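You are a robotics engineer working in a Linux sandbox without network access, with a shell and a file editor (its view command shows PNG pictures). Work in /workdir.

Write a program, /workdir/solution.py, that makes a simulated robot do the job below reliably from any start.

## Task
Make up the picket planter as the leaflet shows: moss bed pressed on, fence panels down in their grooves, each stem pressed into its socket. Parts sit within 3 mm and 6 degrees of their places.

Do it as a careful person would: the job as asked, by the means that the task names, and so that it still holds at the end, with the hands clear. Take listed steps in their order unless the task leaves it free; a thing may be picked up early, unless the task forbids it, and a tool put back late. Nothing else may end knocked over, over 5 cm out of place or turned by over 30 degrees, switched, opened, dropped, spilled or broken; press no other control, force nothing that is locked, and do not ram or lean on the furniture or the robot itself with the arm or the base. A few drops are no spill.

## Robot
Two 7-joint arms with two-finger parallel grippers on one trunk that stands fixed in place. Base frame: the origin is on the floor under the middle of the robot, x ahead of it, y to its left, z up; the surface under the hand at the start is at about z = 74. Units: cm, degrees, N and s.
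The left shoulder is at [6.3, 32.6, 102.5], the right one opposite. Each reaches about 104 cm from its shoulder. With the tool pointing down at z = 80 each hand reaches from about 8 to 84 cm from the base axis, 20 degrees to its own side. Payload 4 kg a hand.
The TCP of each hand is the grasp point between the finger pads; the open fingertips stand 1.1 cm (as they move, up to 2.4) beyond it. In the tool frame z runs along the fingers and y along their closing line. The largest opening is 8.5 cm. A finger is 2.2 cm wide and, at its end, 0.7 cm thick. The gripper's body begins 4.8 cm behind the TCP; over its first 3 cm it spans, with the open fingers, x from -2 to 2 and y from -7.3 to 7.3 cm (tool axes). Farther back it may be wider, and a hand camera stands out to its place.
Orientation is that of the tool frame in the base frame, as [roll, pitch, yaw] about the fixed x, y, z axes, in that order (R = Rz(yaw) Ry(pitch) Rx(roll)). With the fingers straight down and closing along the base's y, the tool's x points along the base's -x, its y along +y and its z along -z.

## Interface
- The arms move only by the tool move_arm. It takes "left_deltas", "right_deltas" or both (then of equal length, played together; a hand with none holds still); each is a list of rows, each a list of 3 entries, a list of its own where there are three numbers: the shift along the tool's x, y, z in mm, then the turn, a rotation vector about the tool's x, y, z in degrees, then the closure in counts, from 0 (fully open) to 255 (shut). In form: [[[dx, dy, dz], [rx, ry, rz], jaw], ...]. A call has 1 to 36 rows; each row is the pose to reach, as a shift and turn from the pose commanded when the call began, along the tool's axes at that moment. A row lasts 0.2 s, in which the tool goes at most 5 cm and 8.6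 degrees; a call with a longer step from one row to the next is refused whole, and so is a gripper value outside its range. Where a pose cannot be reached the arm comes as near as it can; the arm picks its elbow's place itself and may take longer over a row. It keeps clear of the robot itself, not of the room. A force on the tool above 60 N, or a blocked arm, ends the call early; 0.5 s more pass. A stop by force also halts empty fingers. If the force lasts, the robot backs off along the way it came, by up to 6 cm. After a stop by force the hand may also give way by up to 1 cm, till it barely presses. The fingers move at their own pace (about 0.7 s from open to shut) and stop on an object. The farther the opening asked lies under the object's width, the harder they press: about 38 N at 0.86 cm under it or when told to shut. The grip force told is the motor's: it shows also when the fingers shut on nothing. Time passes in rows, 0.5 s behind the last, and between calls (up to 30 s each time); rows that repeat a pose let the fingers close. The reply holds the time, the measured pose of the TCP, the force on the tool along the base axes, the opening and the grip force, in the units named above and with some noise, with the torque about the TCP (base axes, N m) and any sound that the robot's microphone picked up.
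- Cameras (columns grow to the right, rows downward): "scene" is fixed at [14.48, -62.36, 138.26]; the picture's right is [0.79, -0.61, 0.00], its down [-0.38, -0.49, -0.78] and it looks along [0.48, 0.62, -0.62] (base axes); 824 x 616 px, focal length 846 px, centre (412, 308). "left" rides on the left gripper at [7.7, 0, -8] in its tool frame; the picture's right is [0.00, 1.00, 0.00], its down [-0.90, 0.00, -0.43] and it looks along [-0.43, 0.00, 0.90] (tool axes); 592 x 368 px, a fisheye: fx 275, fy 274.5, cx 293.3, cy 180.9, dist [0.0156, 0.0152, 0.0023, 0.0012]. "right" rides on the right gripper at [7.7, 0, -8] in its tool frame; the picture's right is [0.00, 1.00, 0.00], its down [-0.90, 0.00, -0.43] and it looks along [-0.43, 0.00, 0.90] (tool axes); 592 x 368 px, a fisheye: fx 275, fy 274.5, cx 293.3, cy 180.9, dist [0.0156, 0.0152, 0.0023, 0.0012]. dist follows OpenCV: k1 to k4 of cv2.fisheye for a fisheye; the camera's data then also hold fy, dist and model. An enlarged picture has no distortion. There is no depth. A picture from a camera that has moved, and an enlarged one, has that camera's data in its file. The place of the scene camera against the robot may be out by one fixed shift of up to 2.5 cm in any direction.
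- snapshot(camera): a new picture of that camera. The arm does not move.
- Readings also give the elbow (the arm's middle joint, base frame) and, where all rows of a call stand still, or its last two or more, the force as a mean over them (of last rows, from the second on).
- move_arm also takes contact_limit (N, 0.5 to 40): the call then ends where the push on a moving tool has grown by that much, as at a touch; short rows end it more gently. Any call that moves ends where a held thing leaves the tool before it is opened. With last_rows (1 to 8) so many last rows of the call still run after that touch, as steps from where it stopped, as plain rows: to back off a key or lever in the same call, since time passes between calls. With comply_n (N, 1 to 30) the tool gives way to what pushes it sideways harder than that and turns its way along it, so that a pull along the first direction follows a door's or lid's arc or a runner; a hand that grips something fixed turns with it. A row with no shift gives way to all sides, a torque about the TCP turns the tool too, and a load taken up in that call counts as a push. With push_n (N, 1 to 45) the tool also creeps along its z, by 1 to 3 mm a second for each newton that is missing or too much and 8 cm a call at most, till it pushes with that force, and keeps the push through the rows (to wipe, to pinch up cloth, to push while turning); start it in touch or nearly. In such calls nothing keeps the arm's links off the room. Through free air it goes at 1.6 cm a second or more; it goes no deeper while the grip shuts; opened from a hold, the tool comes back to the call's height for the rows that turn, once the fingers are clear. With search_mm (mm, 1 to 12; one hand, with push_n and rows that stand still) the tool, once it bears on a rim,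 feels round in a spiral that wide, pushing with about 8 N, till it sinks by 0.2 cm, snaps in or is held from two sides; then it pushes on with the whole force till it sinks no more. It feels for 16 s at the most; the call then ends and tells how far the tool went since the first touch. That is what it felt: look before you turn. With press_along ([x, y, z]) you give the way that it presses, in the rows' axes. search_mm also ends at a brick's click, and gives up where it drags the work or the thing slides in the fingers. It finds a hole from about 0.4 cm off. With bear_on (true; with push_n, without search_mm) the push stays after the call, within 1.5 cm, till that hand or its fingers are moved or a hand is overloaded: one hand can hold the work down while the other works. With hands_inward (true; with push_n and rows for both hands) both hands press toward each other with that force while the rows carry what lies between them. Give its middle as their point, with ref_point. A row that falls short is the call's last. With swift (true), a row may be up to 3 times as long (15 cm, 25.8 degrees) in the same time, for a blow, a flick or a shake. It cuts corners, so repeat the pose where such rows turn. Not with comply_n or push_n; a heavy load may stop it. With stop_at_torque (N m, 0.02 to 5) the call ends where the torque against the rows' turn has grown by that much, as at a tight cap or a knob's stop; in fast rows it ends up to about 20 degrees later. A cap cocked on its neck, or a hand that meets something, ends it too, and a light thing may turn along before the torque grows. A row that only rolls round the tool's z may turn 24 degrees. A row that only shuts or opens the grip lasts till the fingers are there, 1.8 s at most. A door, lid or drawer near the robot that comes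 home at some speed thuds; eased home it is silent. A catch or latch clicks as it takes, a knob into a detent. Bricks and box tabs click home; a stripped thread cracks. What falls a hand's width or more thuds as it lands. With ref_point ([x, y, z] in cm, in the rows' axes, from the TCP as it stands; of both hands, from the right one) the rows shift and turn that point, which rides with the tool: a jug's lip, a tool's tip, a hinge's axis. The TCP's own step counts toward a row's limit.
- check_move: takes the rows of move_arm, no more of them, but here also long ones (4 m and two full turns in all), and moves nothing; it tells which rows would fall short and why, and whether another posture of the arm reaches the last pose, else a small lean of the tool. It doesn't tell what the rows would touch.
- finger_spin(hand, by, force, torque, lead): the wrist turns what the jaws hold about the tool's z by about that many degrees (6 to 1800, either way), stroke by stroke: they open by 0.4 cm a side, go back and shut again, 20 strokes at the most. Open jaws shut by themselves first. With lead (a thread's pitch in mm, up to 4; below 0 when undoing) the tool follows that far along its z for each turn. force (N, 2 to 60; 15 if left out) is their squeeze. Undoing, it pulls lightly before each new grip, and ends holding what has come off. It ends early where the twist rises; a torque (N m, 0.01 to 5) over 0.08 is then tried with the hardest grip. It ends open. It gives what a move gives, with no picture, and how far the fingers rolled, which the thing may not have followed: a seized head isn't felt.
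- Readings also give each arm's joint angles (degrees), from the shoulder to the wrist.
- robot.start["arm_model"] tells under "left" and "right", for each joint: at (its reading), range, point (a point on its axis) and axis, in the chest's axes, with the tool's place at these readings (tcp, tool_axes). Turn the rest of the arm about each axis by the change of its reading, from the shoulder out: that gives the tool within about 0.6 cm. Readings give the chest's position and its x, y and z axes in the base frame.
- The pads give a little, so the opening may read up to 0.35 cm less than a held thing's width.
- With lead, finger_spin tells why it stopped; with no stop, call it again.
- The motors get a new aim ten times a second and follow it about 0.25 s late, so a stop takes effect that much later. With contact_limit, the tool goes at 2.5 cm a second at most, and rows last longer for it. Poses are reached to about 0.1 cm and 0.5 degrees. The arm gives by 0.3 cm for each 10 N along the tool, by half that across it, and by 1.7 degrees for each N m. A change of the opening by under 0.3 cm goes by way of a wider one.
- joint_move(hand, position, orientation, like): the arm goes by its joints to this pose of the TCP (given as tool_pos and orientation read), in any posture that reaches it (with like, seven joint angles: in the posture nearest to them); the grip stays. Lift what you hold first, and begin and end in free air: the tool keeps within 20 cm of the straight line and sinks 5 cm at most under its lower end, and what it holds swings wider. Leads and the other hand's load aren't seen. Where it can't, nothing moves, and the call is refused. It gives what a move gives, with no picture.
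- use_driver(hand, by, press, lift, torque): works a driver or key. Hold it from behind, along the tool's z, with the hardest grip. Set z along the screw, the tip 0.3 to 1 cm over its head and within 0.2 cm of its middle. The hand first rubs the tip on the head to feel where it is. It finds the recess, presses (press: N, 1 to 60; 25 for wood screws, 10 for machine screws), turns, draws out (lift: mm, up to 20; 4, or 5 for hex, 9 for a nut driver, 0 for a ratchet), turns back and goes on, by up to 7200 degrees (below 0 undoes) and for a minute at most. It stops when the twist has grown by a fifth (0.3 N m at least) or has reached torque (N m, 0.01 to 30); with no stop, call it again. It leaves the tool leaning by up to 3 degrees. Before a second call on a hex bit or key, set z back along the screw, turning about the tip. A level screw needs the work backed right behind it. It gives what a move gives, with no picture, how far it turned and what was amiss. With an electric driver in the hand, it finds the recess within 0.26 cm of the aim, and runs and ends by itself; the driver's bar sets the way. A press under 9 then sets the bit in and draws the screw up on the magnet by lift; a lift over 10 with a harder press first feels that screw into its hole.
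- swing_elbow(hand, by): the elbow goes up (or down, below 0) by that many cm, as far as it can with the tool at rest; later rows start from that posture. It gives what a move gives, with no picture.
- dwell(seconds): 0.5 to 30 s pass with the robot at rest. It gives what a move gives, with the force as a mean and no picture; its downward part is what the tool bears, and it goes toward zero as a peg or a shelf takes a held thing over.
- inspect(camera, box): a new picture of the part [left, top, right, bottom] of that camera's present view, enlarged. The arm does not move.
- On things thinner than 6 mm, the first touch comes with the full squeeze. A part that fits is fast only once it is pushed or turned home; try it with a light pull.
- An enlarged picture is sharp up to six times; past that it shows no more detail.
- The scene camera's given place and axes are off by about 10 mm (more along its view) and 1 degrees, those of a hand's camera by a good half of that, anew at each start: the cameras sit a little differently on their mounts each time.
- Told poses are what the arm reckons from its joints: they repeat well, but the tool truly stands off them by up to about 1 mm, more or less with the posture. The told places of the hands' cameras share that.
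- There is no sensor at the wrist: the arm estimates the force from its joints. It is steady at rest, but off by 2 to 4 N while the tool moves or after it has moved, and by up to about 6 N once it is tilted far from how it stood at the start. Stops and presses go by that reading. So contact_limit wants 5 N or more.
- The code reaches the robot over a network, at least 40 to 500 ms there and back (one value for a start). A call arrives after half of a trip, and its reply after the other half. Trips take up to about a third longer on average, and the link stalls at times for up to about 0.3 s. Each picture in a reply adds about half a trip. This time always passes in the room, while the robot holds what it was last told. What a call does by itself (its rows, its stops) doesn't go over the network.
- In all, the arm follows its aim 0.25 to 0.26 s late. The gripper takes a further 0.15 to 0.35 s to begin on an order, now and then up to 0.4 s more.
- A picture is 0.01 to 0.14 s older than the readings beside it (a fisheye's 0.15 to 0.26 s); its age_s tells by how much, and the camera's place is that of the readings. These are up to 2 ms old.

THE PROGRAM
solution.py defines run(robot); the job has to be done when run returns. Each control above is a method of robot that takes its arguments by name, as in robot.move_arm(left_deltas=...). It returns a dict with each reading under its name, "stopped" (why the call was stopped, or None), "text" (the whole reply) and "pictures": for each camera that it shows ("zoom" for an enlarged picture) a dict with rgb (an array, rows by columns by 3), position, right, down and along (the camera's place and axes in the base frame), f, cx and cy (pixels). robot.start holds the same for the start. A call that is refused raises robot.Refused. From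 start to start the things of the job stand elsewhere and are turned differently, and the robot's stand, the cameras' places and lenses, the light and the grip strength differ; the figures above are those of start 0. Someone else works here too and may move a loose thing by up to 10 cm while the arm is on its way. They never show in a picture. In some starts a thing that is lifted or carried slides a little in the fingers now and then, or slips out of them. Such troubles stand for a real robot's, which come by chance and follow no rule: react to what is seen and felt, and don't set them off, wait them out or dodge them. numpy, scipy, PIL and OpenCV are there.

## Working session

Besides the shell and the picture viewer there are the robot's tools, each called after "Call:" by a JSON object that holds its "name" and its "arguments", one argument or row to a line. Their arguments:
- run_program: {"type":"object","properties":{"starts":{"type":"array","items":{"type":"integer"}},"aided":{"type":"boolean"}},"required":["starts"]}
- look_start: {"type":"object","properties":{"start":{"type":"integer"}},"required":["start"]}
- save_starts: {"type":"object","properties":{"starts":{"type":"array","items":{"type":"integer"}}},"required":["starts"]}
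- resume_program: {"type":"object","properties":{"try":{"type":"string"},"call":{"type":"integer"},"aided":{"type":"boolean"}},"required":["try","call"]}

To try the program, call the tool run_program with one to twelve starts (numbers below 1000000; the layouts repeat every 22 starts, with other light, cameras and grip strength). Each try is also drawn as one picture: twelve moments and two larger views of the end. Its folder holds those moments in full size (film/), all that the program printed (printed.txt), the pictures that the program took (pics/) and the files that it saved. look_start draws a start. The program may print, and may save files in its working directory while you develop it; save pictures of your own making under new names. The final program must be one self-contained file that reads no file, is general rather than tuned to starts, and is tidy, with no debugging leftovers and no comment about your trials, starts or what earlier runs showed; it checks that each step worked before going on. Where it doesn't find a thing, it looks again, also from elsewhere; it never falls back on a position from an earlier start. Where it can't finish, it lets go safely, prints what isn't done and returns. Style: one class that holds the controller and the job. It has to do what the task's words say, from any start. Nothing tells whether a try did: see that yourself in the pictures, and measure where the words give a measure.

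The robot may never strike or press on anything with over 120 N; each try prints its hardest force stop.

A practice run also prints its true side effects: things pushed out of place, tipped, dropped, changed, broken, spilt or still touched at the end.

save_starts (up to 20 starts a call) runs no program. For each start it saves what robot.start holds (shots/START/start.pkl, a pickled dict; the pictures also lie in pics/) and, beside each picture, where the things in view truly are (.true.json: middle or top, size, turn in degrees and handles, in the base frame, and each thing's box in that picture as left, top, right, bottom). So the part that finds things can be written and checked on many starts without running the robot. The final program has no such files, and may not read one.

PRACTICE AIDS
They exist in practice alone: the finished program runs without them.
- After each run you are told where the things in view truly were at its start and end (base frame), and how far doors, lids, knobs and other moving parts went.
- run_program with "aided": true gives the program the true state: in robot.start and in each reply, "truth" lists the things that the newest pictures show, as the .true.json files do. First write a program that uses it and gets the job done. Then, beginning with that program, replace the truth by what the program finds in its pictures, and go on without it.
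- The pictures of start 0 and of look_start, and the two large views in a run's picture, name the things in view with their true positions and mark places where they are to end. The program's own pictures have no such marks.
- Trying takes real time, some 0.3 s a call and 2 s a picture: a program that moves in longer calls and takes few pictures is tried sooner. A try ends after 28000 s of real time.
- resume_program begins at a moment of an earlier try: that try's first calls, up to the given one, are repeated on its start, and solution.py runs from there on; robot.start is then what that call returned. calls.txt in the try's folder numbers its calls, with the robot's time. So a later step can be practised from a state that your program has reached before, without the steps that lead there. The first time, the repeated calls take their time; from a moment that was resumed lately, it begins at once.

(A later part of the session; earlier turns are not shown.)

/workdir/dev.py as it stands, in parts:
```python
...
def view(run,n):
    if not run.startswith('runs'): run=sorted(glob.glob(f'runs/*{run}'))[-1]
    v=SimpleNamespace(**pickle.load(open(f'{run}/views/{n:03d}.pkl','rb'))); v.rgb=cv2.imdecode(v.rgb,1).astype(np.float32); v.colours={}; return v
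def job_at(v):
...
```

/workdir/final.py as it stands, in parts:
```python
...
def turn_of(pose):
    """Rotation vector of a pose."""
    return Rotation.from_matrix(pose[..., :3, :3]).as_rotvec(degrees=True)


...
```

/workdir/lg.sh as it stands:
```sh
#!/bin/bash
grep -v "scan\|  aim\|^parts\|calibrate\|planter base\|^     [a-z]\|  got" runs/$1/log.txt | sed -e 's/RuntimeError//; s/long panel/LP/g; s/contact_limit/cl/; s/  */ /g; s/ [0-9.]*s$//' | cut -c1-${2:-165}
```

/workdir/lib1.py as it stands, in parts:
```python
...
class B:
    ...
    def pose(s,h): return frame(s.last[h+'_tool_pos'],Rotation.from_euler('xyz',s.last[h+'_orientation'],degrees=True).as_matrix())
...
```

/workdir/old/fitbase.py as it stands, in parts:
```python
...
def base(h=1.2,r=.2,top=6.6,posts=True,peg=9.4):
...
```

View /workdir/runs/020_start75/film.png

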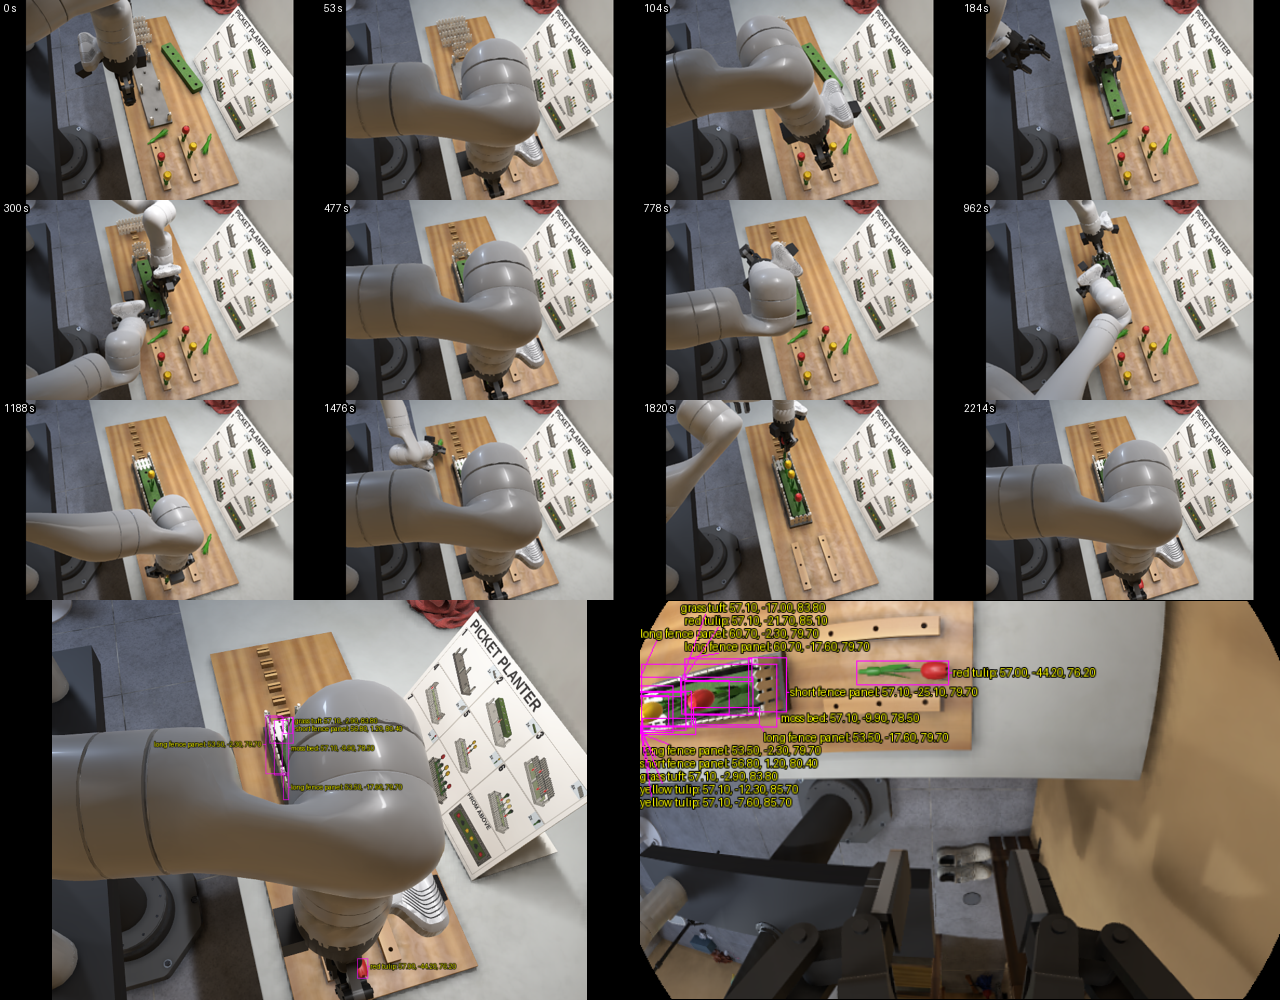

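```bash
cd /workdir && ./lg.sh 020_start75 165 | sed -n '/== grass tuft/,$p' | grep -v "^ off" | head -100 | cut -c1-150
```

```text
== grass tuft call 564 t=1222.2 cpu 94
 fit [140, 141] r [0.68 0.75] moved [0.34 2.28] grass tuft [ 54.74 -30.34 76.26] yaw 18.9 tilt 83.3 true d=[0.06 0.04 0.04] yaw 109.0 tilt 83
 fit [142, 143] r [0.7 0.65] moved [0.3 3.72] grass tuft [ 71.28 -38.16 76.35] yaw -130.5 tilt 83.2 true d=[-0.08 -0.14 -0.05] yaw -40.0 tilt 83
 pick right merit 43.2 at [1.86 0. 4.16] w 1.27 cost 12.5 z [ 0.4 0.64 -0.66] x [0.56 0.4 0.73] call 575
 fit [144] r [0.81] moved [0.09 0.23] grass tuft [ 71.22 -38.23 76.35] yaw -130.8 tilt 83.2 true d=[-0.02 -0.07 -0.05] yaw -40.0 tilt 83
 shut 1.28 [0.4, 0.1, -0.4]
 meas [145, 146] [0.9 0.63 0.59 0.91 0.84 0.9 ] grip [-0.1 0.08 -0.13 0.69 -0.54 -2.14] base [-0.2 -0.03 -0.02] w [-0.05 -0.12 0.01]
 #589 move_arm None ['heard: snap']
 #589 move r True {'step': 0.07, 'cl': 13} left [-0.06 -0.02 -0.64] 0.6 F [-1.4, -0.1, 11.7] w 1.24 
 pressed right [ 0. -7.05 3.6 ] z [-0.01 0.57 -0.82] heard: snap
== grass tuft call 592 t=1294.3 cpu 102
 fit [147, 148] r [0.83 0.8 ] moved [0.29 1.79] grass tuft [ 54.81 -30.13 76.53] yaw 18.8 tilt 82.3 true d=[-0.01 -0.17 -0.23] yaw 109.0 tilt 83
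 pick left merit 89.5 at [2.27 0. 2.84] w 2.0 cost 36.1 z [ 0.76 0.05 -0.65] x [-0.59 -0.37 -0.72] call 602
 fit [149] l [0.79] moved [0.4 0.53] grass tuft [ 54.45 -30.29 76.53] yaw 19.3 tilt 82.3 true d=[ 0.35 -0.01 -0.23] yaw 109.0 tilt 83
 shut 0.88 [-3.2, 2.0, 1.4]
 #607 move_arm stopped in row 3 (left hand): the held thing left the tool; the commanded pose is now the measured one ['stopped in row 3 (left hand): 
!! ('the grass tuft slipped out of the fingers') call 607 view 149
 search [150, 159] 1 [0.43] grass tuft [ 54.88 -30.45 76.64] yaw 19.0 tilt 81.5 true d=[ 0.12 0.05 -0.34] yaw 110.0 tilt 83
 fit [160, 161] r [0.66 0.78] moved [0.18 2.64] grass tuft [ 54.99 -30.41 76.36] yaw 19.4 tilt 83.1 true d=[ 0.01 0.01 -0.06] yaw 110.0 tilt 83
== grass tuft call 657 t=1433.4 cpu 116
 fit [164, 165] r [0.78 0.75] moved [0.17 2.11] grass tuft [ 55.07 -30.36 76.32] yaw 18.9 tilt 82.2 true d=[-0.07 -0.04 -0.02] yaw 110.0 tilt 83
 pick left merit 87.6 at [2.27 0. 2.84] w 2.0 cost 36.1 z [ 0.75 0.1 -0.66] x [-0.6 -0.34 -0.73] call 664
 fit [166] l [0.73] moved [0.17 0.58] grass tuft [ 55.22 -30.31 76.32] yaw 19.4 tilt 82.2 true d=[-0.22 -0.09 -0.02] yaw 110.0 tilt 83
 #667 move_arm stopped in row 7 (left hand): the force on the tool changed by as much as was asked; the commanded pose now lies on the row's line, as 
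 #667 move l False {'step': 0.2, 'cl': 8} left [-0.06 -0.02 -0.08] 0.3 F [-2.4, 1.8, 0.5] w 3.24 
 shut 1.28 [-2.2, 0.7, -1.3]
 laid grass tuft [49.25 17.85 76.45] yaw 59.9 tilt 81.6 true d=[-0.25 -0.15 -0.15] yaw 153.0 tilt 83 call 674
== grass tuft call 674 t=1482.1 cpu 121
 fit [167, 168] l [0.62 0.81] moved [0.14 3.15] grass tuft [49.09 17.85 76.36] yaw 62.1 tilt 83.7 true d=[-0.09 -0.15 -0.06] yaw 153.0 tilt 83
 pick left merit 51.2 at [1.56 0. 4.16] w 1.27 cost 3.5 z [-0.34 -0.67 -0.66] x [-0.32 -0.58 0.75] call 680
 fit [169] l [0.88] moved [0.11 0.8 ] grass tuft [49.09 17.91 76.36] yaw 61.3 tilt 83.7 true d=[-0.09 -0.21 -0.06] yaw 153.0 tilt 83
 shut 1.28 [0.7, -0.6, -1.3]
 meas [170, 171] [0.91 0.5 0.4 0.77 0.79 0.75] grip [-0.02 0.04 0.16 -0.67 1.53 -0.3 ] base [-0.01 0.03 -0.29] w [0.05 0.06 0.15]
 #694 move_arm None ['heard: snap']
 #694 move l True {'step': 0.07, 'cl': 13} left [-0.03 0.02 -0.52] 0.5 F [-2.5, 0.5, 9.6] w 1.28 
 pressed left [0. 7.05 3.6 ] z [-0.01 -0.6 -0.8 ] heard: snap
== red tulip call 697 t=1541.0 cpu 126
 pick right merit 74.0 at [ 0. 0. 12.] w 2.52 cost 0.0 z [ 0. -0. -1.] x [1. 0. 0.] call 700
 fit [172] r [0.74] moved [0.1 0.06] red tulip [ 63. -34.5 81.7] yaw -0.1 tilt 0.0 true d=[0. 0. 0.] yaw -90.0 tilt 0
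 shut 2.64 [-0.1, -0.4, -0.2]
 meas [173, 174] [0.78 0.63 0.85 0.79 0.74 1. ] grip [ 0.06 0.05 -0.03 0.37 -0.23 0.04] base [-0.18 -0.08 -0.01] w [-0.12 -0.06 0. ]
 #713 move_arm None ['heard: snap']
 #713 move r True {'step': 0.07, 'cl': 13} left [-0.08 -0.01 -0.48] 0.3 F [-0.6, -0.3, 10.4] w 2.64 
 pressed right [ 0. -11.75 3.6 ] z [ 0.01 -0. -1. ] heard: snap
== red tulip call 716 t=1589.2 cpu 129
 pick right merit 74.0 at [ 0. 0. 12.] w 2.52 cost 0.0 z [ 0. -0. -1.] x [1. 0. 0.] call 719
 fit [175] r [0.79] moved [0.25 0.12] red tulip [ 52.48 -41.01 81.7 ] yaw -0.1 tilt 0.0 true d=[ 0.02 0.01 -0. ] yaw -90.0 tilt 0
 shut 2.64 [0.7, -0.7, 0.3]
 meas [176, 177] [0.78 0.58 0.89 0.28 0.82 0.79] grip [ 0.14 0.04 -0.05 0.22 -0.52 0.29] base [ 0.03 -0.01 -0.1 ] w [-0.09 -0.11 0.08]
 #731 move_arm stopped in row 6 (right hand): the force on the tool changed by as much as was asked; the commanded pose now lies on the row's line, as
 #731 move r False {'step': 0.25, 'cl': 13} left [-0.08 -0.09 -1.06] 0.4 F [-0.9, -0.6, 0.9] w 2.64 
 pressed right [ 0. 11.75 3.6 ] z [ 0.02 -0.01 -1. ] 
 #735 move r True {'step': 0.07, 'cl': 22} left [ 0.02 -0. -0.31] 0.3 F [0.2, -0.1, 21.4] w 2.72 
 pressed right [ 0. 11.75 3.6 ] z [ 0.01 -0.01 -1. ] 
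 meas [178, 179] [0.64 0.29 0.91 0.33 0.81 0.75] grip [-1.41 -0.05 -0.94 0.09 6.76 -0.04] base [-0.02 0.03 -0.02] w [-0.1 -0.07 0.06]
!! ('the red tulip could not be made out in the hand') call 741 view 179
== red tulip call 747 t=1668.9 cpu 133
 meas [180, 181] [0.62 0.31 0.93 0.3 0.83 0.76] grip [-1.5 0.03 -0.71 0.15 5.36 -3.66] base [0.01 0.01 0.01] w [-0.14 -0.06 -0.03]
 meas [182, 183] [0.58 0.41 0.89 0.32 0.84 0.73] grip [-0.27 -0.01 0.09 0.04 2.22 0.18] base [-0.04 0.03 0.02] w [-0.17 -0.05 -0.04]
 #758 move r True {'step': 0.07, 'cl': 13} left [-0.09 -0.1 -0.59] 0.4 F [0.0, -0.2, 9.7] w 2.68 
 pressed right [-0. 11.75 3.6 ] z [-0.12 -0. -0.99] 
 #761 move r True {'step': 0.07, 'cl': 22} left [-0.05 -0.05 -1.02] 0.3 F [1.6, -0.9, 18.2] w 2.72 
 pressed right [-0. 11.75 3.6 ] z [-0.12 -0. -0.99] 
 meas [184, 185] [0.61 0.49 0.88 0.36 0.87 0.75] grip [-0.03 -0.02 0.17 -0.2 -1.63 0.09] base [ 0.04 -0.03 0.01] w [-0.13 -0.06 -0.03]
 #770 move r True {'step': 0.07, 'cl': 13} left [-0.09 -0.01 -0.42] 0.5 F [-1.2, -0.3, 7.0] w 2.64 
 pressed right [ 0. 11.75 3.6 ] z [-0.09 -0.01 -1. ] 
 #773 move r True {'step': 0.07, 'cl': 22} left [-0.02 0.04 -0.86] 0.3 F [-0.1, -2.5, 15.7] w 2.68 
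 pressed right [ 0. 11.75 3.6 ] z [-0.09 0. -1. ] 
!! ('the red tulip did not go home') call 776 view 185
== red tulip call 782 t=1756.7 cpu 137
 meas [186, 187] [0.65 0.4 0.84 0.57 0.89 0.6 ] grip [ 1.25 -0.09 -1.29 -0.31 -2.06 -1.28] base [ 0.04 0.01 -0.03] w [-0.14 -0.12 0.04]
 meas [188, 189] [0.7 0.52 0.88 0.42 0.88 0.67] grip [ 0.39 0.05 -0.43 0.48 -3.15 0.07] base [-0. 0.01 -0.02] w [-0.14 -0.1 0.03]
 meas [190, 191] [0.66 0.52 0.82 0.42 0.89 0.67] grip [ 0.25 -0.01 -0.3 -0.02 -0.73 0.02] base [ 0.05 -0. 0.01] w [-0.09 -0.11 0.03]
 #795 move_arm stopped in row 6 (right hand): the force on the tool changed by as much as was asked; the commanded pose now lies on the row's line, as
 #795 move r False {'step': 0.25, 'cl': 13} left [-0.17 -0.12 -1.14] 0.5 F [0.6, -1.2, 0.4] w 2.64 
 pressed right [ 0. 11.75 3.6 ] z [ 0.02 -0. -1. ] 
 #800 move_arm stopped in row 7 (right hand): the force on the tool passed its limit at 60 N (the readings are from after the stop); the commanded pos
 #800 move r False {'step': 0.07, 'cl': 22} left [-0.28 -0.16 -1.54] 1.0 F [0.3, -0.7, 3.3] w 2.4 
 pressed right [ 0. 11.75 3.6 ] z [ 0.03 0. -1. ] 
 #801 move_arm None ['stops so far: 1, the hardest at 60 N']
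 #802 move_arm None ['stops so far: 1, the hardest at 60 N']
 meas [192, 193] [0.49 0.55 0.81 0.41 0.9 0.57] grip [-1.41 0. 0.71 -1.9 -5.33 -0.25] base [-0.02 0.02 0.02] w [-0.14 -0.11 0.04]
 #805 move_arm None ['stops so far: 1, the hardest at 60 N']
 meas [194, 195] [0.54 0.54 0.82 0.44 0.89 0.56] grip [-0.28 -0.01 -0.23 0.3 4.68 -0.08] base [ 0.02 -0.02 0. ] w [-0.13 -0.14 0.03]
 #808 move_arm None ['stops so far: 1, the hardest at 60 N']
 meas [196, 197] [0.56 0.42 0.9 0.4 0.88 0.63] grip [-0. 0.01 -0.02 0.62 1.89 -0.17] base [-0.01 0.02 0. ] w [-0.13 -0.13 0.04]
 #811 move_arm None ['stops so far: 1, the hardest at 60 N']
 #812 move_arm None ['stops so far: 1, the hardest at 60 N']
 #813 move_arm None ['stops so far: 1, the hardest at 60 N']
 #814 move_arm None ['stops so far: 1, the hardest at 60 N']
 #814 move r True {'step': 0.07, 'cl': 13} left [ 0.01 -0.01 -0.47] 0.0 F [-1.1, -1.6, 7.9] w 2.4 
 #815 move_arm None ['stops so far: 1, the hardest at 60 N']
 pressed right [ 0. 11.75 3.6 ] z [-0.01 0. -1. ] 
 #816 move_arm None ['stops so far: 1, the hardest at 60 N']
 #817 move_arm None ['stops so far: 1, the hardest at 60 N']
 #817 move r True {'step': 0.07, 'cl': 22} left [-0. -0.01 -0.91] 0.1 F [-2.5, -3.5, 17.8] w 2.4 
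 #818 move_arm None ['stops so far: 1, the hardest at 60 N']
 pressed right [ 0. 11.75 3.6 ] z [-0.01 0. -1. ] 
 #819 move_arm None ['stops so far: 1, the hardest at 60 N']
 #820 move_arm None ['stops so far: 1, the hardest at 60 N']
```

```bash
cd /workdir && ./lg.sh 020_start77 165 | sed -n '/== short/,$p' | head -90
```

```text
== short panel call 178 t=478.3 cpu 33
 pick left merit 67.3 at [0. 0. 6.14] w 0.32 cost 0.0 z [ 0. -0. -1.] x [1. 0. 0.] call 181
 fit [42] l [0.99] moved [0.24 0.06] short panel [47.96 24.55 78.2 ] yaw 0.1 tilt 0.0 true d=[ 0.04 -0.05 -0.1 ] yaw 0.0 tilt 0
 shut 0.32 [2.2, 1.0, 0.6]
 meas [43, 44] [0.81 0.25 0.8 0.76 0.62 0.69] grip [ -2.25 -0.03 0.45 0.09 -71.79 0.28] base [-0.07 -0. -0.05] w [-0.08 0.04 0.03]
!! ('the short panel could not be made out in the hand') call 190 view 44
== short panel call 196 t=525.0 cpu 36
 meas [45, 46] [0.95 0.84 0.81 0.78 0.7 0.77] grip [-0. -0.06 -0.03 -0.02 0.02 -0.15] base [-0.06 -0. -0.05] w [-0.02 0.01 0.07]
 off [0.06 0.05 7.1 ] [-0.02 0.08 0.02] true d=[ 0.03 0.01 -0.16] yaw 0.0 tilt 0
 #203 move l True {'step': 0.15, 'cl': 6} left [-0. -0.04 -0.02] 0.1 F [0.6, -1.0, -0.4] w 0.32 
 meas [47, 48] [0.95 0.8 0.83 0.81 0.79 0.33] grip [ 0.02 0.02 0. -0.02 -0.03 -0.01] base [-0.01 -0.01 0.01] w [-0.03 -0.01 0.07]
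 off [0.02 0.03 3.71] [-0.04 0.11 0.04] true d=[-0.02 -0.06 -0.18] yaw 0.0 tilt 0
 #207 move l True {'step': 0.07, 'cl': 6} left [ 0.04 -0.01 -0.08] 0.1 F [1.7, -1.2, 1.2] w 0.32 
 pressed left [ 0. -15.2 1.6] z [-0.01 -0. -1. ] 
== short panel call 209 t=558.6 cpu 38
 pick left merit 74.0 at [0. 0. 6.14] w 0.32 cost 0.0 z [ 0. -0. -1.] x [1. 0. 0.] call 212
 fit [49] l [0.87] moved [1.4 0.17] short panel [49.58 28.75 78.2 ] yaw -0.2 tilt 0.0 true d=[-1.58 -0.05 -0.1 ] yaw 0.0 tilt 0
!! ('the short panel is not where it was seen') call 213 view 49
 search [50, 59] 1 [0.2] short panel [48.03 28.93 79.5 ] yaw 0.6 tilt 5.3 true d=[-0.03 -0.23 -1.4 ] yaw 0.0 tilt 0
 fit [60, 61, 62] l [0.8 0.77 0.85] moved [1.26 5.04] short panel [48.06 28.74 78.34] yaw 0.1 tilt 0.3 true d=[-0.06 -0.04 -0.24] yaw 0.0 tilt 0
 fit [60, 61, 62] l [0.8 0.76 0.85] moved [1.26 5.03] short panel [48.06 28.74 78.34] yaw 0.1 tilt 0.3 true d=[-0.06 -0.04 -0.24] yaw 0.0 tilt 0
== short panel call 265 t=681.1 cpu 48
 fit [65, 66, 67] l [0.9 0.84 0.84] moved [0.15 0.19] short panel [47.99 28.77 78.21] yaw 0.0 tilt 0.3 true d=[ 0.01 -0.07 -0.11] yaw 0.0 tilt 0
 fit [65, 66, 67] l [0.9 0.84 0.84] moved [0.15 0.18] short panel [47.99 28.77 78.21] yaw 0.0 tilt 0.3 true d=[ 0.01 -0.07 -0.11] yaw 0.0 tilt 0
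 pick left merit 67.4 at [-0.63 0. 6.34] w 0.32 cost 7.5 z [-0.26 0. -0.97] x [-0.97 -0. 0.26] call 273
 fit [68] l [0.94] moved [0.09 0.43] short panel [48.08 28.77 78.21] yaw 0.5 tilt 0.3 true d=[-0.08 -0.07 -0.11] yaw 0.0 tilt 0
 shut 0.32 [2.2, -2.4, 0.8]
 meas [69, 70] [0.85 0.91 0.73 0.53 0.27 0.42] grip [ 0.16 0.01 0.07 0.01 -0.22 0.1 ] base [-0.16 -0.01 0.14] w [-0.11 -0.06 -0.04]
 off [-0.01 0.02 6.74] [ 0.02 -0.07 -0.01] true d=[ 0.03 0. -0.08] yaw 0.0 tilt 0
 #285 move l True {'step': 0.15, 'cl': 6} left [-0.11 0.02 -0.11] 0.4 F [5.0, 0.6, 2.9] w 0.32 
 meas [71, 72] [0.83 0.91 0.62 0.52 0.26 0.37] grip [-0.04 0.04 0.07 0. -0.02 -0.02] base [-0.01 0.03 -0.05] w [-0.11 -0.06 -0.06]
 off [ 0.17 -0.06 3.79] [-0.37 -0.19 0.08] true d=[ 0.07 -0.07 -0.07] yaw 0.0 tilt 0
 #288 move_arm stopped in row 9 (left hand): the force on the tool changed by as much as was asked; the commanded pose now lies on the row's line, as far along as th
 #288 move l False {'step': 0.25, 'cl': 6} left [-0.13 -0.07 -1.32] 0.4 F [6.2, 2.3, -2.9] w 0.32 
 pressed left [ 0. 15.2 1.6] z [-0.26 0. -0.97] 
 #290 move l True {'step': 0.07, 'cl': 10} left [-0.01 -0.04 0.02] 0.4 F [7.2, 1.4, 2.2] w 0.32 
 pressed left [ 0. 15.2 1.6] z [-0.27 0. -0.96] 
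== yellow tulip call 293 t=748.9 cpu 52
 pick right merit 74.0 at [ 0. 0. 13.2] w 2.52 cost 0.0 z [ 0. -0. -1.] x [1. 0. 0.] call 297
 fit [73] r [0.8] moved [0.24 0.81] yellow tulip [ 53.07 -26.03 82.3 ] yaw -0.8 tilt 0.0 true d=[-0.07 0.03 0. ] yaw -90.0 tilt 0
 shut 2.64 [0.4, 0.2, 0.7]
 meas [74, 75] [0.83 0.73 0.59 0.29 0.59 0.39] grip [-0.02 0.05 0.06 0.59 0.22 0.26] base [0.13 0.01 0.06] w [-0. -0.01 -0.06]
 off [-0. 0.15 6.72] [ 0.6 -0.42 -0.22] true d=[-0.08 0.05 0.04] yaw -89.0 tilt 1
 #310 move r True {'step': 0.07, 'cl': 13} left [-0.07 -0.04 -0.12] 0.1 F [0.2, 0.3, 3.3] w 2.64 
 pressed right [ 0. -2.35 3.6 ] z [-0. -0.01 -1. ] 
 #313 move r True {'step': 0.07, 'cl': 22} left [-0.06 0.02 -0.15] 0.6 F [0.2, -0.7, 6.8] w 2.64 
 pressed right [ 0. -2.35 3.6 ] z [-0.01 -0.01 -1. ] 
 #315 move_arm stopped in row 5 (right hand): the force on the tool changed by as much as was asked; the commanded pose now lies on the row's line, as far along as t
 #315 move r False {'step': 0.2, 'cl': 7} left [0.04 0.01 7.5 ] 0.1 F [-0.3, -0.1, 1.2] w 2.64 
 meas [76, 77] [0.8 0.59 0.68 0.31 0.57 0.41] grip [ 0.02 -0.02 -0.06 -0.18 0.9 -0.28] base [ 0.14 -0.03 0.04] w [ 0.09 0. -0.04]
 off [0.26 0. 6.86] [-0.28 -0.92 -0.29] true d=[-0.11 0.02 0.05] yaw -89.0 tilt 1
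 #324 move r True {'step': 0.07, 'cl': 13} left [-0.01 -0.01 -0.09] 0.3 F [0.6, 0.9, 4.3] w 2.64 
 pressed right [ 0. -2.35 3.6 ] z [-0.02 -0.01 -1. ] 
 #327 move r True {'step': 0.07, 'cl': 22} left [ 0.01 -0.03 -0.41] 0.4 F [-0.2, 1.7, 5.7] w 2.64 
 pressed right [ 0. -2.35 3.6 ] z [-0.02 -0.01 -1. ] 
!! ('the yellow tulip did not go home') call 330 view 77
== yellow tulip call 336 t=870.9 cpu 56
 meas [78, 79] [0.8 0.58 0.84 0.35 0.54 0.45] grip [ 0.02 0.01 -0.07 0.39 0.44 0.1 ] base [ 0.06 -0.02 0.03] w [ 0.16 -0.01 -0.06]
 off [0.13 0.16 6.94] [ 0.61 -0.75 -0.68] true d=[-0.07 -0.01 -0.05] yaw -89.0 tilt 1
 #348 move r True {'step': 0.07, 'cl': 13} left [ 0.07 -0.04 -0.11] 0.1 F [0.5, 1.0, 4.9] w 2.64 
 pressed right [ 0. -2.35 3.6 ] z [-0.03 -0.02 -1. ] 
 #351 move r True {'step': 0.07, 'cl': 22} left [-0.07 -0.05 -0.37] 0.1 F [-0.5, -0.3, 6.8] w 2.64 
 pressed right [ 0. -2.35 3.6 ] z [-0.03 -0.01 -1. ] 
 meas [80, 81] [0.73 0.58 0.78 0.38 0.58 0.47] grip [ 0.03 -0.04 0.02 -0.05 -0.18 0.08] base [ 0.02 0.02 -0.03] w [ 0.19 -0.02 -0.07]
 off [-0. 0.04 6.97] [ 0.05 0.23 -0.05] true d=[-0.17 0.02 -0.06] yaw -88.0 tilt 0
 #360 move r True {'step': 0.07, 'cl': 13} left [ 0.02 -0.04 -0.1 ] 0.4 F [0.0, 0.1, 5.2] w 2.64 
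 pressed right [ 0. -2.35 3.6 ] z [-0.02 -0.01 -1. ] 
 #363 move r True {'step': 0.07, 'cl': 22} left [-0.02 0. -0.34] 0.2 F [0.3, 0.6, 8.8] w 2.64 
 pressed right [ 0. -2.35 3.6 ] z [-0.02 -0.01 -1. ] 
!! ('the yellow tulip did not go home') call 366 view 81
== yellow tulip call 372 t=967.8 cpu 59
 meas [82, 83] [0.78 0.67 0.78 0.34 0.71 0.66] grip [ 0.01 0.01 -0.07 0.11 -0.32 -0.37] base [-0.03 0.04 -0.01] w [ 0.1 -0.13 0.05]
 off [-0.22 0.03 7.12] [0.26 0.26 0.63] true d=[-0.13 0.01 -0.09] yaw -88.0 tilt 0
 #380 move r True {'step': 0.07, 'cl': 13} left [ 0.02 0.01 -0.16] 0.3 F [0.5, 0.3, 5.5] w 2.64 
 pressed right [ 0. -2.35 3.6 ] z [-0.02 -0.01 -1. ] 
 #383 move r True {'step': 0.07, 'cl': 22} left [-0.08 -0.01 -0.41] 0.4 F [-0.2, 1.3, 7.9] w 2.64 
 pressed right [ 0. -2.35 3.6 ] z [-0.01 -0.01 -1. ] 
 meas [84, 85] [0.81 0.64 0.84 0.35 0.71 0.59] grip [ 0.03 0.03 0.02 -0.06 -0.8 -0.45] base [ 0.01 -0.04 -0.03] w [ 0.1 -0.06 0.01]
 off [0.05 0.05 6.93] [0.21 0.26 0.35] true d=[-0.11 0.03 -0.07] yaw -89.0 tilt 0
 #393 move r True {'step': 0.07, 'cl': 13} left [-0.06 -0. -0.16] 0.3 F [-0.8, -0.3, 4.5] w 2.64 
 pressed right [-0. -2.35 3.6 ] z [-0. -0.01 -1. ] 
 #396 move r True {'step': 0.07, 'cl': 22} left [ 0.02 -0.07 -0.22] 0.2 F [0.6, 0.9, 6.8] w 2.64 
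 pressed right [-0. -2.35 3.6 ] z [-0. -0.01 -1. ] 
 #397 move_arm stopped in row 5 (right hand): the force on the tool changed by as much as was asked; the commanded pose now lies on the row's line, as far along as t
 #397 move r False {'step': 0.2, 'cl': 7} left [0.02 0. 7.6 ] 0.2 F [0.4, 1.4, 1.3] w 2.64 
!! ('the yellow tulip did not go home') call 399 view 85
 laid yellow tulip [ 63.21 -31.05 82.19] yaw 0.6 tilt 0.8 true d=[-6.11 -5.35 -5.99] yaw -91.0 tilt 87 call 410
 search [86, 95] 1 [0.46] yellow tulip [ 57.33 -36.3 76.21] yaw -171.6 tilt 85.3 true d=[-0.23 -0.1 -0.01] yaw -91.0 tilt 87
 fit [96, 97] r [0.68 0.46] moved [0.1 2.52] yellow tulip [ 57.26 -36.34 76.14] yaw -171.1 tilt 86.5 true d=[-0.16 -0.06 0.06] yaw -91.0 tilt 87
== yellow tulip call 458 t=1176.5 cpu 72
```

```bash
cd /workdir && grep "planter base" runs/020_start77/log.txt | head -3; grep "calibrate" runs/020_start77/log.txt; python - <<'P'
from dev import *
for n in list(range(17,86,2)):
    v=view('020_start77',n); j=job_at(v)
    T=[t for t in v.state['truth'] or [] if 'base' in t['name']]
    print(n,j.base.pose[:3,3],turn_of(j.base.pose),[(t['centre'],t['yaw'],t['tilt']) for t in T][:1])
P
./lg.sh 020_start77 165 | sed -n '1,/== short/p' | grep "meas"
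```

```text
  fit [17, 18] l [0.78 0.61] moved [0.22 0.2 ] planter base [47.01  5.09 78.92] yaw 0.2 tilt 0.0 true d=[-0.01 -0.09  0.08] yaw -90.0 tilt 0 0.3s
  fit [63, 64] l [0.42 0.58] moved [0.92 0.02] planter base [46.87  4.99 79.97] yaw 0.1 tilt 0.0 true d=[ 0.13  0.01 -0.97] yaw -90.0 tilt 0 0.3s
  fit [98, 99] l [0.76 0.63] moved [1.1  0.09] planter base [46.89  5.04 79.02] yaw 0.5 tilt 0.0 true d=[ 0.01 -0.04 -0.02] yaw -90.0 tilt 0 0.3s
calibrate left True [-0.03 -0.26 -0.71 -0.33  0.24  0.02] [0.99 1.  ] v 4 cpu 0.787329803
calibrate right True [0.39 0.51 0.03 0.17 0.37 0.15] [0.99 1.  ] v 6 cpu 1.002224148
17 [47.2  5.  75.2] [0. 0. 0.] [([47.0, 5.0, 79.0], -90.0, 0)]
19 [47.01  5.09 75.15] [-0.   0.   0.2] [([47.0, 5.0, 79.0], -90.0, 0)]
21 [47.01  5.09 75.15] [-0.   0.   0.2] [([47.0, 5.0, 79.0], -90.0, 0)]
23 [47.05  5.14 75.16] [-0.    0.    0.22] [([47.0, 5.0, 79.0], -90.0, 0)]
25 [47.04  5.05 75.26] [-0.    0.    0.15] [([47.0, 5.0, 79.0], -90.0, 0)]
27 [47.03  5.03 75.28] [-0.    0.    0.13] [([47.0, 5.0, 79.0], -90.0, 0)]
29 [47.03  5.03 75.28] [-0.    0.    0.13] [([47.0, 5.0, 79.0], -90.0, 0)]
31 [47.03  5.06 75.33] [-0.    0.    0.22] [([47.0, 5.0, 79.0], -90.0, 0)]
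33 [47.03  5.05 75.33] [-0.    0.    0.22] [([47.0, 5.0, 79.0], -90.0, 0)]
35 [47.06  5.06 75.31] [-0.    0.    0.15] [([47.0, 5.0, 79.0], -90.0, 0)]
37 [47.05  5.05 75.31] [-0.    0.    0.14] [([47.0, 5.0, 79.0], -90.0, 0)]
39 [47.05  5.05 75.31] [-0.    0.    0.14] [([47.0, 5.0, 79.0], -90.0, 0)]
41 [47.03  5.05 75.31] [-0.    0.    0.07] [([47.0, 5.0, 79.0], -90.0, 0)]
43 [47.05  5.04 75.31] [-0.    0.    0.07] [([47.0, 5.0, 79.0], -90.0, 0)]
45 [47.05  5.04 75.31] [-0.    0.    0.07] [([47.0, 5.0, 79.0], -90.0, 0)]
47 [46.98  5.04 75.27] [-0.    0.    0.09] [([47.0, 5.0, 79.0], -90.0, 0)]
49 [46.97  5.03 75.28] [-0.    0.    0.09] [([47.0, 5.0, 79.0], -90.0, 0)]
51 [46.97  5.03 75.28] [-0.    0.    0.09] [([47.0, 5.0, 79.0], -90.0, 0)]
53 [46.97  5.03 75.28] [-0.    0.    0.09] []
55 [46.97  5.03 75.28] [-0.    0.    0.09] [([47.0, 5.0, 79.0], -90.0, 0)]
57 [46.97  5.03 75.28] [-0.    0.    0.09] []
59 [46.97  5.03 75.28] [-0.    0.    0.09] [([47.0, 5.0, 79.0], -90.0, 0)]
61 [46.97  5.03 75.28] [-0.    0.    0.09] [([47.0, 5.0, 79.0], -90.0, 0)]
63 [46.97  5.03 75.28] [-0.    0.    0.09] [([47.0, 5.0, 79.0], -90.0, 0)]
65 [46.87  4.99 76.2 ] [-0.    0.    0.06] [([47.0, 5.0, 79.0], -90.0, 0)]
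67 [46.87  4.99 76.2 ] [-0.    0.    0.06] [([47.0, 5.0, 79.0], -90.0, 0)]
69 [46.87  4.99 76.2 ] [-0.    0.    0.06] [([47.0, 5.0, 79.0], -90.0, 0)]
71 [46.7   4.98 76.33] [-0.    0.    0.04] [([47.0, 5.0, 79.0], -90.0, 0)]
73 [46.69  5.01 76.28] [-0.    0.    0.07] [([46.9, 5.0, 79.0], -90.0, 0)]
75 [46.69  5.01 76.28] [-0.    0.    0.07] [([46.9, 5.0, 79.0], -90.0, 0)]
77 [46.82  5.02 76.34] [-0.    0.    0.05] [([46.9, 5.0, 79.0], -90.0, 0)]
79 [46.96  4.99 76.38] [-0.    0.    0.21] [([46.9, 5.0, 79.0], -90.0, 0)]
81 [47.    4.97 76.41] [-0.    0.    0.59] [([46.9, 5.0, 79.0], -90.0, 0)]
83 [47.02  5.   76.38] [-0.    0.    0.59] [([46.9, 5.0, 79.0], -90.0, 0)]
85 [47.    5.04 76.38] [-0.    0.    0.57] [([46.9, 5.0, 79.0], -90.0, 0)]
 meas [20, 21] [0.5 0.97 nan 0.79] grip [ 0.18 0.01 -0.04 -0.01 0.05 -0.18] base [0.04 0.04 0.01] w [ 0.06 -0.07 0.05]
 meas [23, 24] [0.98 0.89 0.86 0.92 0.81 0.94] grip [-0.03 -0.07 -0.02 -0. 0.08 0.02] base [-0.02 -0.09 0.1 ] w [0.11 0.03 0.05]
 meas [25, 26] [0.9 0.86 0.76 0.94 0.81 0.96] grip [ 0.03 0.01 -0.03 0. -0.06 -0.01] base [-0.02 -0.02 0.02] w [0.1 0.01 0.06]
 meas [28, 29] [0.99 0.91 0.92 0.86 0.87 0.87] grip [-0.01 -0.03 -0.09 -0.05 -0.08 -0.13] base [-0.01 0.03 0.05] w [-0.07 -0.09 0.03]
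 meas [30, 31] [0.99 0.88 0.78 0.81 0.87 0.86] grip [-0.01 -0.02 0. -0.04 -0.02 -0.02] base [-0. -0.01 0. ] w [-0.07 -0.09 0.04]
 meas [33, 34] [1. 0.82 0.67 0.67 0.85 0.7 ] grip [-0.07 -0.07 -0.06 0.01 0.11 -0.1 ] base [ 0.02 0.02 -0.02] w [-0. -0.1 0.02]
 meas [35, 36] [0.99 0.83 0.57 0.92 0.8 0.7 ] grip [ 0.04 0.02 -0.01 -0.01 0.09 -0.03] base [-0. -0.01 0. ] w [-0.01 -0.11 0.02]
 meas [38, 39] [0.97 0.83 0.78 0.69 0.86 0.95] grip [-0.32 -0.03 -0.08 0. -0.14 -0.03] base [-0.01 0.01 0. ] w [-0.05 -0.08 0. ]
 meas [40, 41] [0.96 0.83 0.66 0.99 0.84 0.94] grip [ 0.01 -0.01 0.01 0.01 0.03 -0.11] base [ 0.01 -0.01 0. ] w [-0.04 -0.09 0. ]
```

```bash
cd /workdir && for r in 79 80 82; do echo "#### $r"; ./lg.sh 020_start$r 175 | grep -v "^ off\|move_arm None" | grep -B5 -A3 '^!!' | cut -c1-170; done; grep -h "planter base" runs/020*/log.txt | grep "  fit" | cut -c1-150
```

```text
#### 79
 #233 move r False {'step': 0.07, 'cl': 13} left [-0.01 -0.05 -0.65] 0.2 F [-0.5, 1.0, 1.2] w 2.63 
 pressed right [-0. -2.35 3.6 ] z [-0. -0. -1.] heard: snap
== yellow tulip call 235 t=612.4 cpu 41
 pick right merit 72.3 at [ 0. 0. 13.2] w 2.52 cost 0.0 z [-0. 0. -1.] x [-0. -1. 0.] call 238
 fit [55] r [0.3] moved [0.34 0.35] yellow tulip [ 38.06 -47.52 82.3 ] yaw 0.3 tilt 0.0 true d=[-0.56 0.02 -0. ] yaw -90.0 tilt 0
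!! ('the yellow tulip is not where it was seen') call 239 view 55
 search [56, 65] 1 [0.24] yellow tulip [ 37.75 -47.18 82.39] yaw 9.9 tilt 1.7 true d=[-0.25 -0.32 -0.09] yaw -90.0 tilt 0
 fit [66, 67] r [0.62 0.7 ] moved [0.54 3.37] yellow tulip [ 37.43 -47.35 82.15] yaw 7.0 tilt 0.1 true d=[ 0.07 -0.15 0.15] yaw -90.0 tilt 0
== yellow tulip call 288 t=726.6 cpu 48
--
 fit [76, 77] r [0.8 0.73] moved [0.18 2.58] grass tuft [ 54.35 -14.14 76.25] yaw 58.3 tilt 84.1 true d=[ 0.15 -0.06 0.05] yaw 149.0 tilt 83
 pick left merit 56.3 at [1.56 0. 4.16] w 1.27 cost 3.5 z [-0.39 -0.64 -0.66] x [-0.35 -0.56 0.76] call 335
 fit [78] l [0.77] moved [0.11 0.52] grass tuft [ 54.42 -14.15 76.25] yaw 58.9 tilt 84.1 true d=[ 0.08 -0.05 0.05] yaw 149.0 tilt 83
 shut 1.29 [1.2, 1.2, -1.5]
 meas [79, 80] [0.61 0.4 0.63 0.97 0.85 0.82] grip [ 0.91 -0.01 1.23 5.76 21.99 -4.36] base [ 0.17 0.14 -0.12] w [ 0.05 0.04 -0.05]
!! ('the grass tuft has turned in the fingers') call 345 view 80
== grass tuft call 351 t=923.7 cpu 63
 meas [81, 82] [0.59 0.3 0.8 0.93 0.85 0.81] grip [ 0.03 -0.03 -0.79 -0.39 -13.9 1.11] base [-0.04 -0.09 -0.06] w [ 0.12 0.06 -0.01]
!! ('the grass tuft could not be made out in the hand') call 355 view 82
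== grass tuft call 361 t=946.5 cpu 64
 meas [83, 84] [0.52 0.39 0.75 0.93 0.87 0.76] grip [ 0.57 -0.01 -0.6 -7.02 -28. 5.87] base [-0.03 -0.08 -0.06] w [ 0.04 0. -0.09]
!! ('the grass tuft has turned in the fingers') call 365 view 84
 laid grass tuft [48.03 26.02 79.82] yaw -0.3 tilt 28.9 true d=[-1.53 0.18 -2.72] yaw -90.0 tilt 71 call 376
 search [85, 94] 1 [0.63] grass tuft [46.35 26.46 77.01] yaw 177.6 tilt 74.4 true d=[ 0.15 -0.26 0.09] yaw -90.0 tilt 71
 fit [95, 96] l [0.65 0.75] moved [0.22 4.14] grass tuft [46.53 26.3 77.09] yaw 179.2 tilt 71.1 true d=[-0.03 -0.1 0.01] yaw -90.0 tilt 71
#### 80
== moss bed call 66 t=127.8 cpu 14
 pick left merit 64.9 at [-0. -4.48 3.36] w 5 cost 9.1 z [-0. -0.42 -0.91] x [-0. -0.91 0.42] call 69
 fit [19] l [0.59] moved [0.05 0.42] moss bed [73.66 -4.93 76.9 ] yaw 0.4 tilt 0.0 true d=[-0.16 -0.07 -0. ] yaw -90.0 tilt 0
 shut 5.0 [0.2, -1.5, 1.3]
 #75 move_arm stopped in row 8 (left hand): the held thing left the tool; the commanded pose is now the measured one ['stopped in row 8 (left hand): the held thing left t
!! ('the moss bed slipped out of the fingers') call 75 view 19
 search [20, 29] 1 [0.64] moss bed [73.98 -4.9 77.19] yaw 178.0 tilt 21.6 true d=[-0.28 -0. -0.29] yaw -90.0 tilt 0
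 fit [30, 31] r [0.52 0.89] moved [ 0.25 22.02] moss bed [73.55 -5.06 77.28] yaw -179.9 tilt 1.1 true d=[ 0.15 0.16 -0.38] yaw -90.0 tilt 0
== moss bed call 124 t=227.8 cpu 21
--
== LP call 145 t=278.8 cpu 25
 pick left merit 70.6 at [0. 0. 6.14] w 0.32 cost 0.0 z [ 0. -0. -1.] x [1. 0. 0.] call 148
 fit [39] l [0.97] moved [0.21 0.1 ] LP [62.98 22.9 78.2 ] yaw 0.1 tilt 0.0 true d=[ 0.02 -0. -0.1 ] yaw 0.0 tilt 0
 shut 0.31 [1.2, 0.2, 0.9]
 #153 move_arm stopped in row 7 (left hand): the held thing left the tool; the commanded pose is now the measured one ['stopped in row 7 (left hand): the held thing left 
!! ('the LP slipped out of the fingers') call 153 view 39
 search [40, 49] 1 [0.2] LP [63.14 23.05 78.74] yaw 0.3 tilt 1.6 true d=[-0.04 -0.15 -0.64] yaw 0.0 tilt 0
 fit [50, 51, 52] l [0.66 0.82 0.76] moved [0.43 1.87] LP [63.22 22.88 78.39] yaw 0.3 tilt 0.3 true d=[-0.12 0.02 -0.29] yaw 0.0 tilt 0
 fit [50, 51, 52] l [0.66 0.82 0.76] moved [0.43 1.87] LP [63.22 22.88 78.39] yaw 0.3 tilt 0.3 true d=[-0.12 0.02 -0.29] yaw 0.0 tilt 0
--
 #335 move l True {'step': 0.07, 'cl': 6} left [-0. 0.01 -0.12] 0.4 F [0.3, -0.7, 2.3] w 0.31 
 pressed left [ 0. 15.2 1.6] z [ 0. 0.01 -1. ] 
== short panel call 337 t=694.4 cpu 59
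 pick right merit 55.6 at [0.63 0. 6.34] w 0.32 cost 7.5 z [ 0.26 0. -0.97] x [-0.97 0. -0.26] call 341
 fit [89] r [0.8] moved [1.14 0.31] short panel [62.18 18.48 78.2 ] yaw 0.3 tilt 0.0 true d=[ 0.82 0.22 -0.1 ] yaw 0.0 tilt 0
!! ('the short panel is not where it was seen') call 342 view 89
 search [90, 99] 1 [0.22] short panel [63.01 18.95 79.17] yaw -0.1 tilt 2.8 true d=[-0.01 -0.25 -1.07] yaw 0.0 tilt 0
 fit [100, 101, 102] l [0.85 0.83 0.79] moved [0.87 2.71] short panel [63.13 18.8 78.37] yaw 0.3 tilt 0.3 true d=[-0.13 -0.1 -0.27] yaw 0.0 tilt 0
 fit [100, 101, 102] l [0.85 0.83 0.79] moved [0.87 2.71] short panel [63.13 18.8 78.37] yaw 0.3 tilt 0.3 true d=[-0.13 -0.1 -0.27] yaw 0.0 tilt 0
#### 82
 fit [82, 83] r [0.72 0.73] moved [0.09 2.2 ] grass tuft [ 58.41 -35.46 76.21] yaw 90.1 tilt 83.8 true d=[-0.01 0.06 0.09] yaw -179.0 tilt 83
 pick left merit 46.5 at [1.86 0. 4.16] w 1.27 cost 12.5 z [ 0. -0.75 -0.66] x [-0. -0.66 0.75] call 363
 fit [84] l [0.74] moved [0.18 0.51] grass tuft [ 58.54 -35.47 76.21] yaw 90.6 tilt 83.8 true d=[-0.14 0.07 0.09] yaw -179.0 tilt 83
 shut 1.28 [2.0, 2.2, 1.1]
 #368 move_arm stopped in row 7 (left hand): the held thing left the tool; the commanded pose is now the measured one ['stopped in row 7 (left hand): the held thing left 
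!! ('the grass tuft slipped out of the fingers') call 368 view 84
 search [85, 94] 1 [0.6] grass tuft [ 58.45 -36.36 75.98] yaw 97.7 tilt 71.7 true d=[-0.25 -0.14 0.32] yaw -176.0 tilt 83
 fit [95, 96] r [0.86 0.68] moved [ 1.54 13.55] grass tuft [ 58.13 -36.52 76.29] yaw 92.9 tilt 83.5 true d=[0.07 0.02 0.01] yaw -176.0 tilt 83
== grass tuft call 418 t=1061.5 cpu 71
  fit [17, 18] r [0.61 0.76] moved [0.4  0.12] planter base [57.17 -9.96 78.95] yaw 0.1 tilt 0.0 true d=[-0.17 -0.04  0.05] yaw -90.0 tilt 0 0.3s
  fit [56, 57] r [0.72 0.83] moved [0.11 0.17] planter base [57.   -9.99 79.11] yaw 0.2 tilt 0.0 true d=[-0.   -0.01 -0.11] yaw -90.0 tilt 0 0.2s
  fit [75, 76] r [0.62 0.58] moved [0.27 0.02] planter base [57.16 -9.91 78.9 ] yaw 0.2 tilt 0.0 true d=[-0.16 -0.09  0.1 ] yaw -90.0 tilt 0 0.3s
  fit [94, 95] r [0.44 0.55] moved [0.79 0.3 ] planter base [56.96 -9.97 79.66] yaw -0.1 tilt 0.0 true d=[ 0.04 -0.03 -0.66] yaw -90.0 tilt 0 0.2s
  fit [162, 163] r [0.66 0.54] moved [0.38 0.02] planter base [57.19 -9.96 79.48] yaw -0.1 tilt 0.0 true d=[-0.09 -0.04 -0.48] yaw -90.0 tilt 0 0.3s
  fit [210, 211] r [0.79 0.82] moved [0.13 0.03] planter base [ 57.19 -10.04  79.02] yaw -0.0 tilt 0.0 true d=[-0.09  0.14 -0.02] yaw -90.0 tilt 0 0.3
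  fit [17, 18] l [0.72 0.71] moved [0.57 0.06] planter base [47.07  4.89 78.6 ] yaw 0.1 tilt 0.0 true d=[-0.07  0.11  0.4 ] yaw -90.0 tilt 0 0.3s
  fit [17, 18] l [0.78 0.61] moved [0.22 0.2 ] planter base [47.01  5.09 78.92] yaw 0.2 tilt 0.0 true d=[-0.01 -0.09  0.08] yaw -90.0 tilt 0 0.3s
  fit [63, 64] l [0.42 0.58] moved [0.92 0.02] planter base [46.87  4.99 79.97] yaw 0.1 tilt 0.0 true d=[ 0.13  0.01 -0.97] yaw -90.0 tilt 0 0.3s
  fit [98, 99] l [0.76 0.63] moved [1.1  0.09] planter base [46.89  5.04 79.02] yaw 0.5 tilt 0.0 true d=[ 0.01 -0.04 -0.02] yaw -90.0 tilt 0 0.3s
  fit [117, 118] l [0.78 0.75] moved [0.09 0.29] planter base [46.89  5.1  79.03] yaw 0.4 tilt 0.0 true d=[ 0.01 -0.1  -0.03] yaw -90.0 tilt 0 0.3s
  fit [131, 132] l [0.85 0.64] moved [0.05 0.1 ] planter base [46.89  5.05 79.03] yaw 0.5 tilt 0.0 true d=[ 0.01 -0.05 -0.03] yaw -90.0 tilt 0 0.3s
  fit [145, 146] l [0.51 0.61] moved [1.48 0.02] planter base [46.88  5.04 80.51] yaw 0.5 tilt 0.0 true d=[ 0.02 -0.04 -1.51] yaw -90.0 tilt 0 0.3s
  fit [159, 160] l [0.61 0.57] moved [0.42 0.08] planter base [46.88  4.99 80.92] yaw 0.4 tilt 0.0 true d=[ 0.02  0.01 -1.92] yaw -90.0 tilt 0 0.3s
  fit [173, 174] l [0.55 0.7 ] moved [0.3  0.06] planter base [46.85  5.11 80.65] yaw 0.4 tilt 0.0 true d=[ 0.05 -0.11 -1.65] yaw -90.0 tilt 0 0.3s
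  fit [17, 18] r [0.56 0.77] moved [0.41 0.28] planter base [56.94 -9.91 79.02] yaw 0.3 tilt 0.0 true d=[ 0.06 -0.09 -0.02] yaw -90.0 tilt 0 0.3s
  fit [17, 18] r [0.83 0.69] moved [0.23 0.15] planter base [41.94 -9.94 78.81] yaw 0.1 tilt 0.0 true d=[ 0.06 -0.06  0.19] yaw -90.0 tilt 0 0.3s
  fit [68, 69] r [0.85 0.74] moved [0.29 0.07] planter base [41.87 -9.77 79.01] yaw 0.1 tilt 0.0 true d=[ 0.13 -0.23 -0.01] yaw -90.0 tilt 0 0.2s
  fit [97, 98] r [0.65 0.23] moved [0.42 0.15] planter base [41.84 -9.61 79.18] yaw 0.1 tilt 0.0 true d=[ 0.16 -0.39 -0.18] yaw -90.0 tilt 0 0.2s
  fit [109, 110] r [0.55 0.72] moved [0.25 0.18] planter base [41.97 -9.7  78.79] yaw 0.1 tilt 0.0 true d=[ 0.03 -0.3   0.21] yaw -90.0 tilt 0 0.3s
  fit [17, 18] r [0.56 0.78] moved [0.58 0.29] planter base [61.87 -5.13 79.19] yaw 0.3 tilt 0.0 true d=[ 0.13  0.13 -0.19] yaw -90.0 tilt 0 0.3s
  fit [32, 33] r [0.72 0.55] moved [0.17 0.06] planter base [61.95 -5.04 79.06] yaw 0.3 tilt 0.0 true d=[ 0.05  0.04 -0.06] yaw -90.0 tilt 0 0.3s
  fit [53, 54] r [0.78 0.6 ] moved [0.27 0.4 ] planter base [62.01 -4.96 78.83] yaw 0.3 tilt 0.0 true d=[-0.01 -0.04  0.17] yaw -90.0 tilt 0 0.4s
  fit [103, 104] r [0.79 0.77] moved [0.13 0.16] planter base [62.04 -5.02 79.17] yaw 0.3 tilt 0.0 true d=[-0.04  0.02 -0.17] yaw -90.0 tilt 0 0.3s
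  fit [17, 18] r [0.83 0.68] moved [0.15 0.19] planter base [47.12 -9.98 79.01] yaw 0.2 tilt 0.0 true d=[-0.12 -0.02 -0.01] yaw -90.0 tilt 0 0.3s
  fit [29, 30] r [0.75 0.62] moved [0.22 0.02] planter base [ 42.05 -14.85  79.01] yaw 0.0 tilt 0.0 true d=[-0.05 -0.15 -0.01] yaw -90.0 tilt 0 0.3s
  fit [97, 98] r [0.79 0.63] moved [0.3  0.04] planter base [ 41.94 -14.85  79.29] yaw 0.0 tilt 0.0 true d=[ 0.06 -0.15 -0.29] yaw -90.0 tilt 0 0.2s
```

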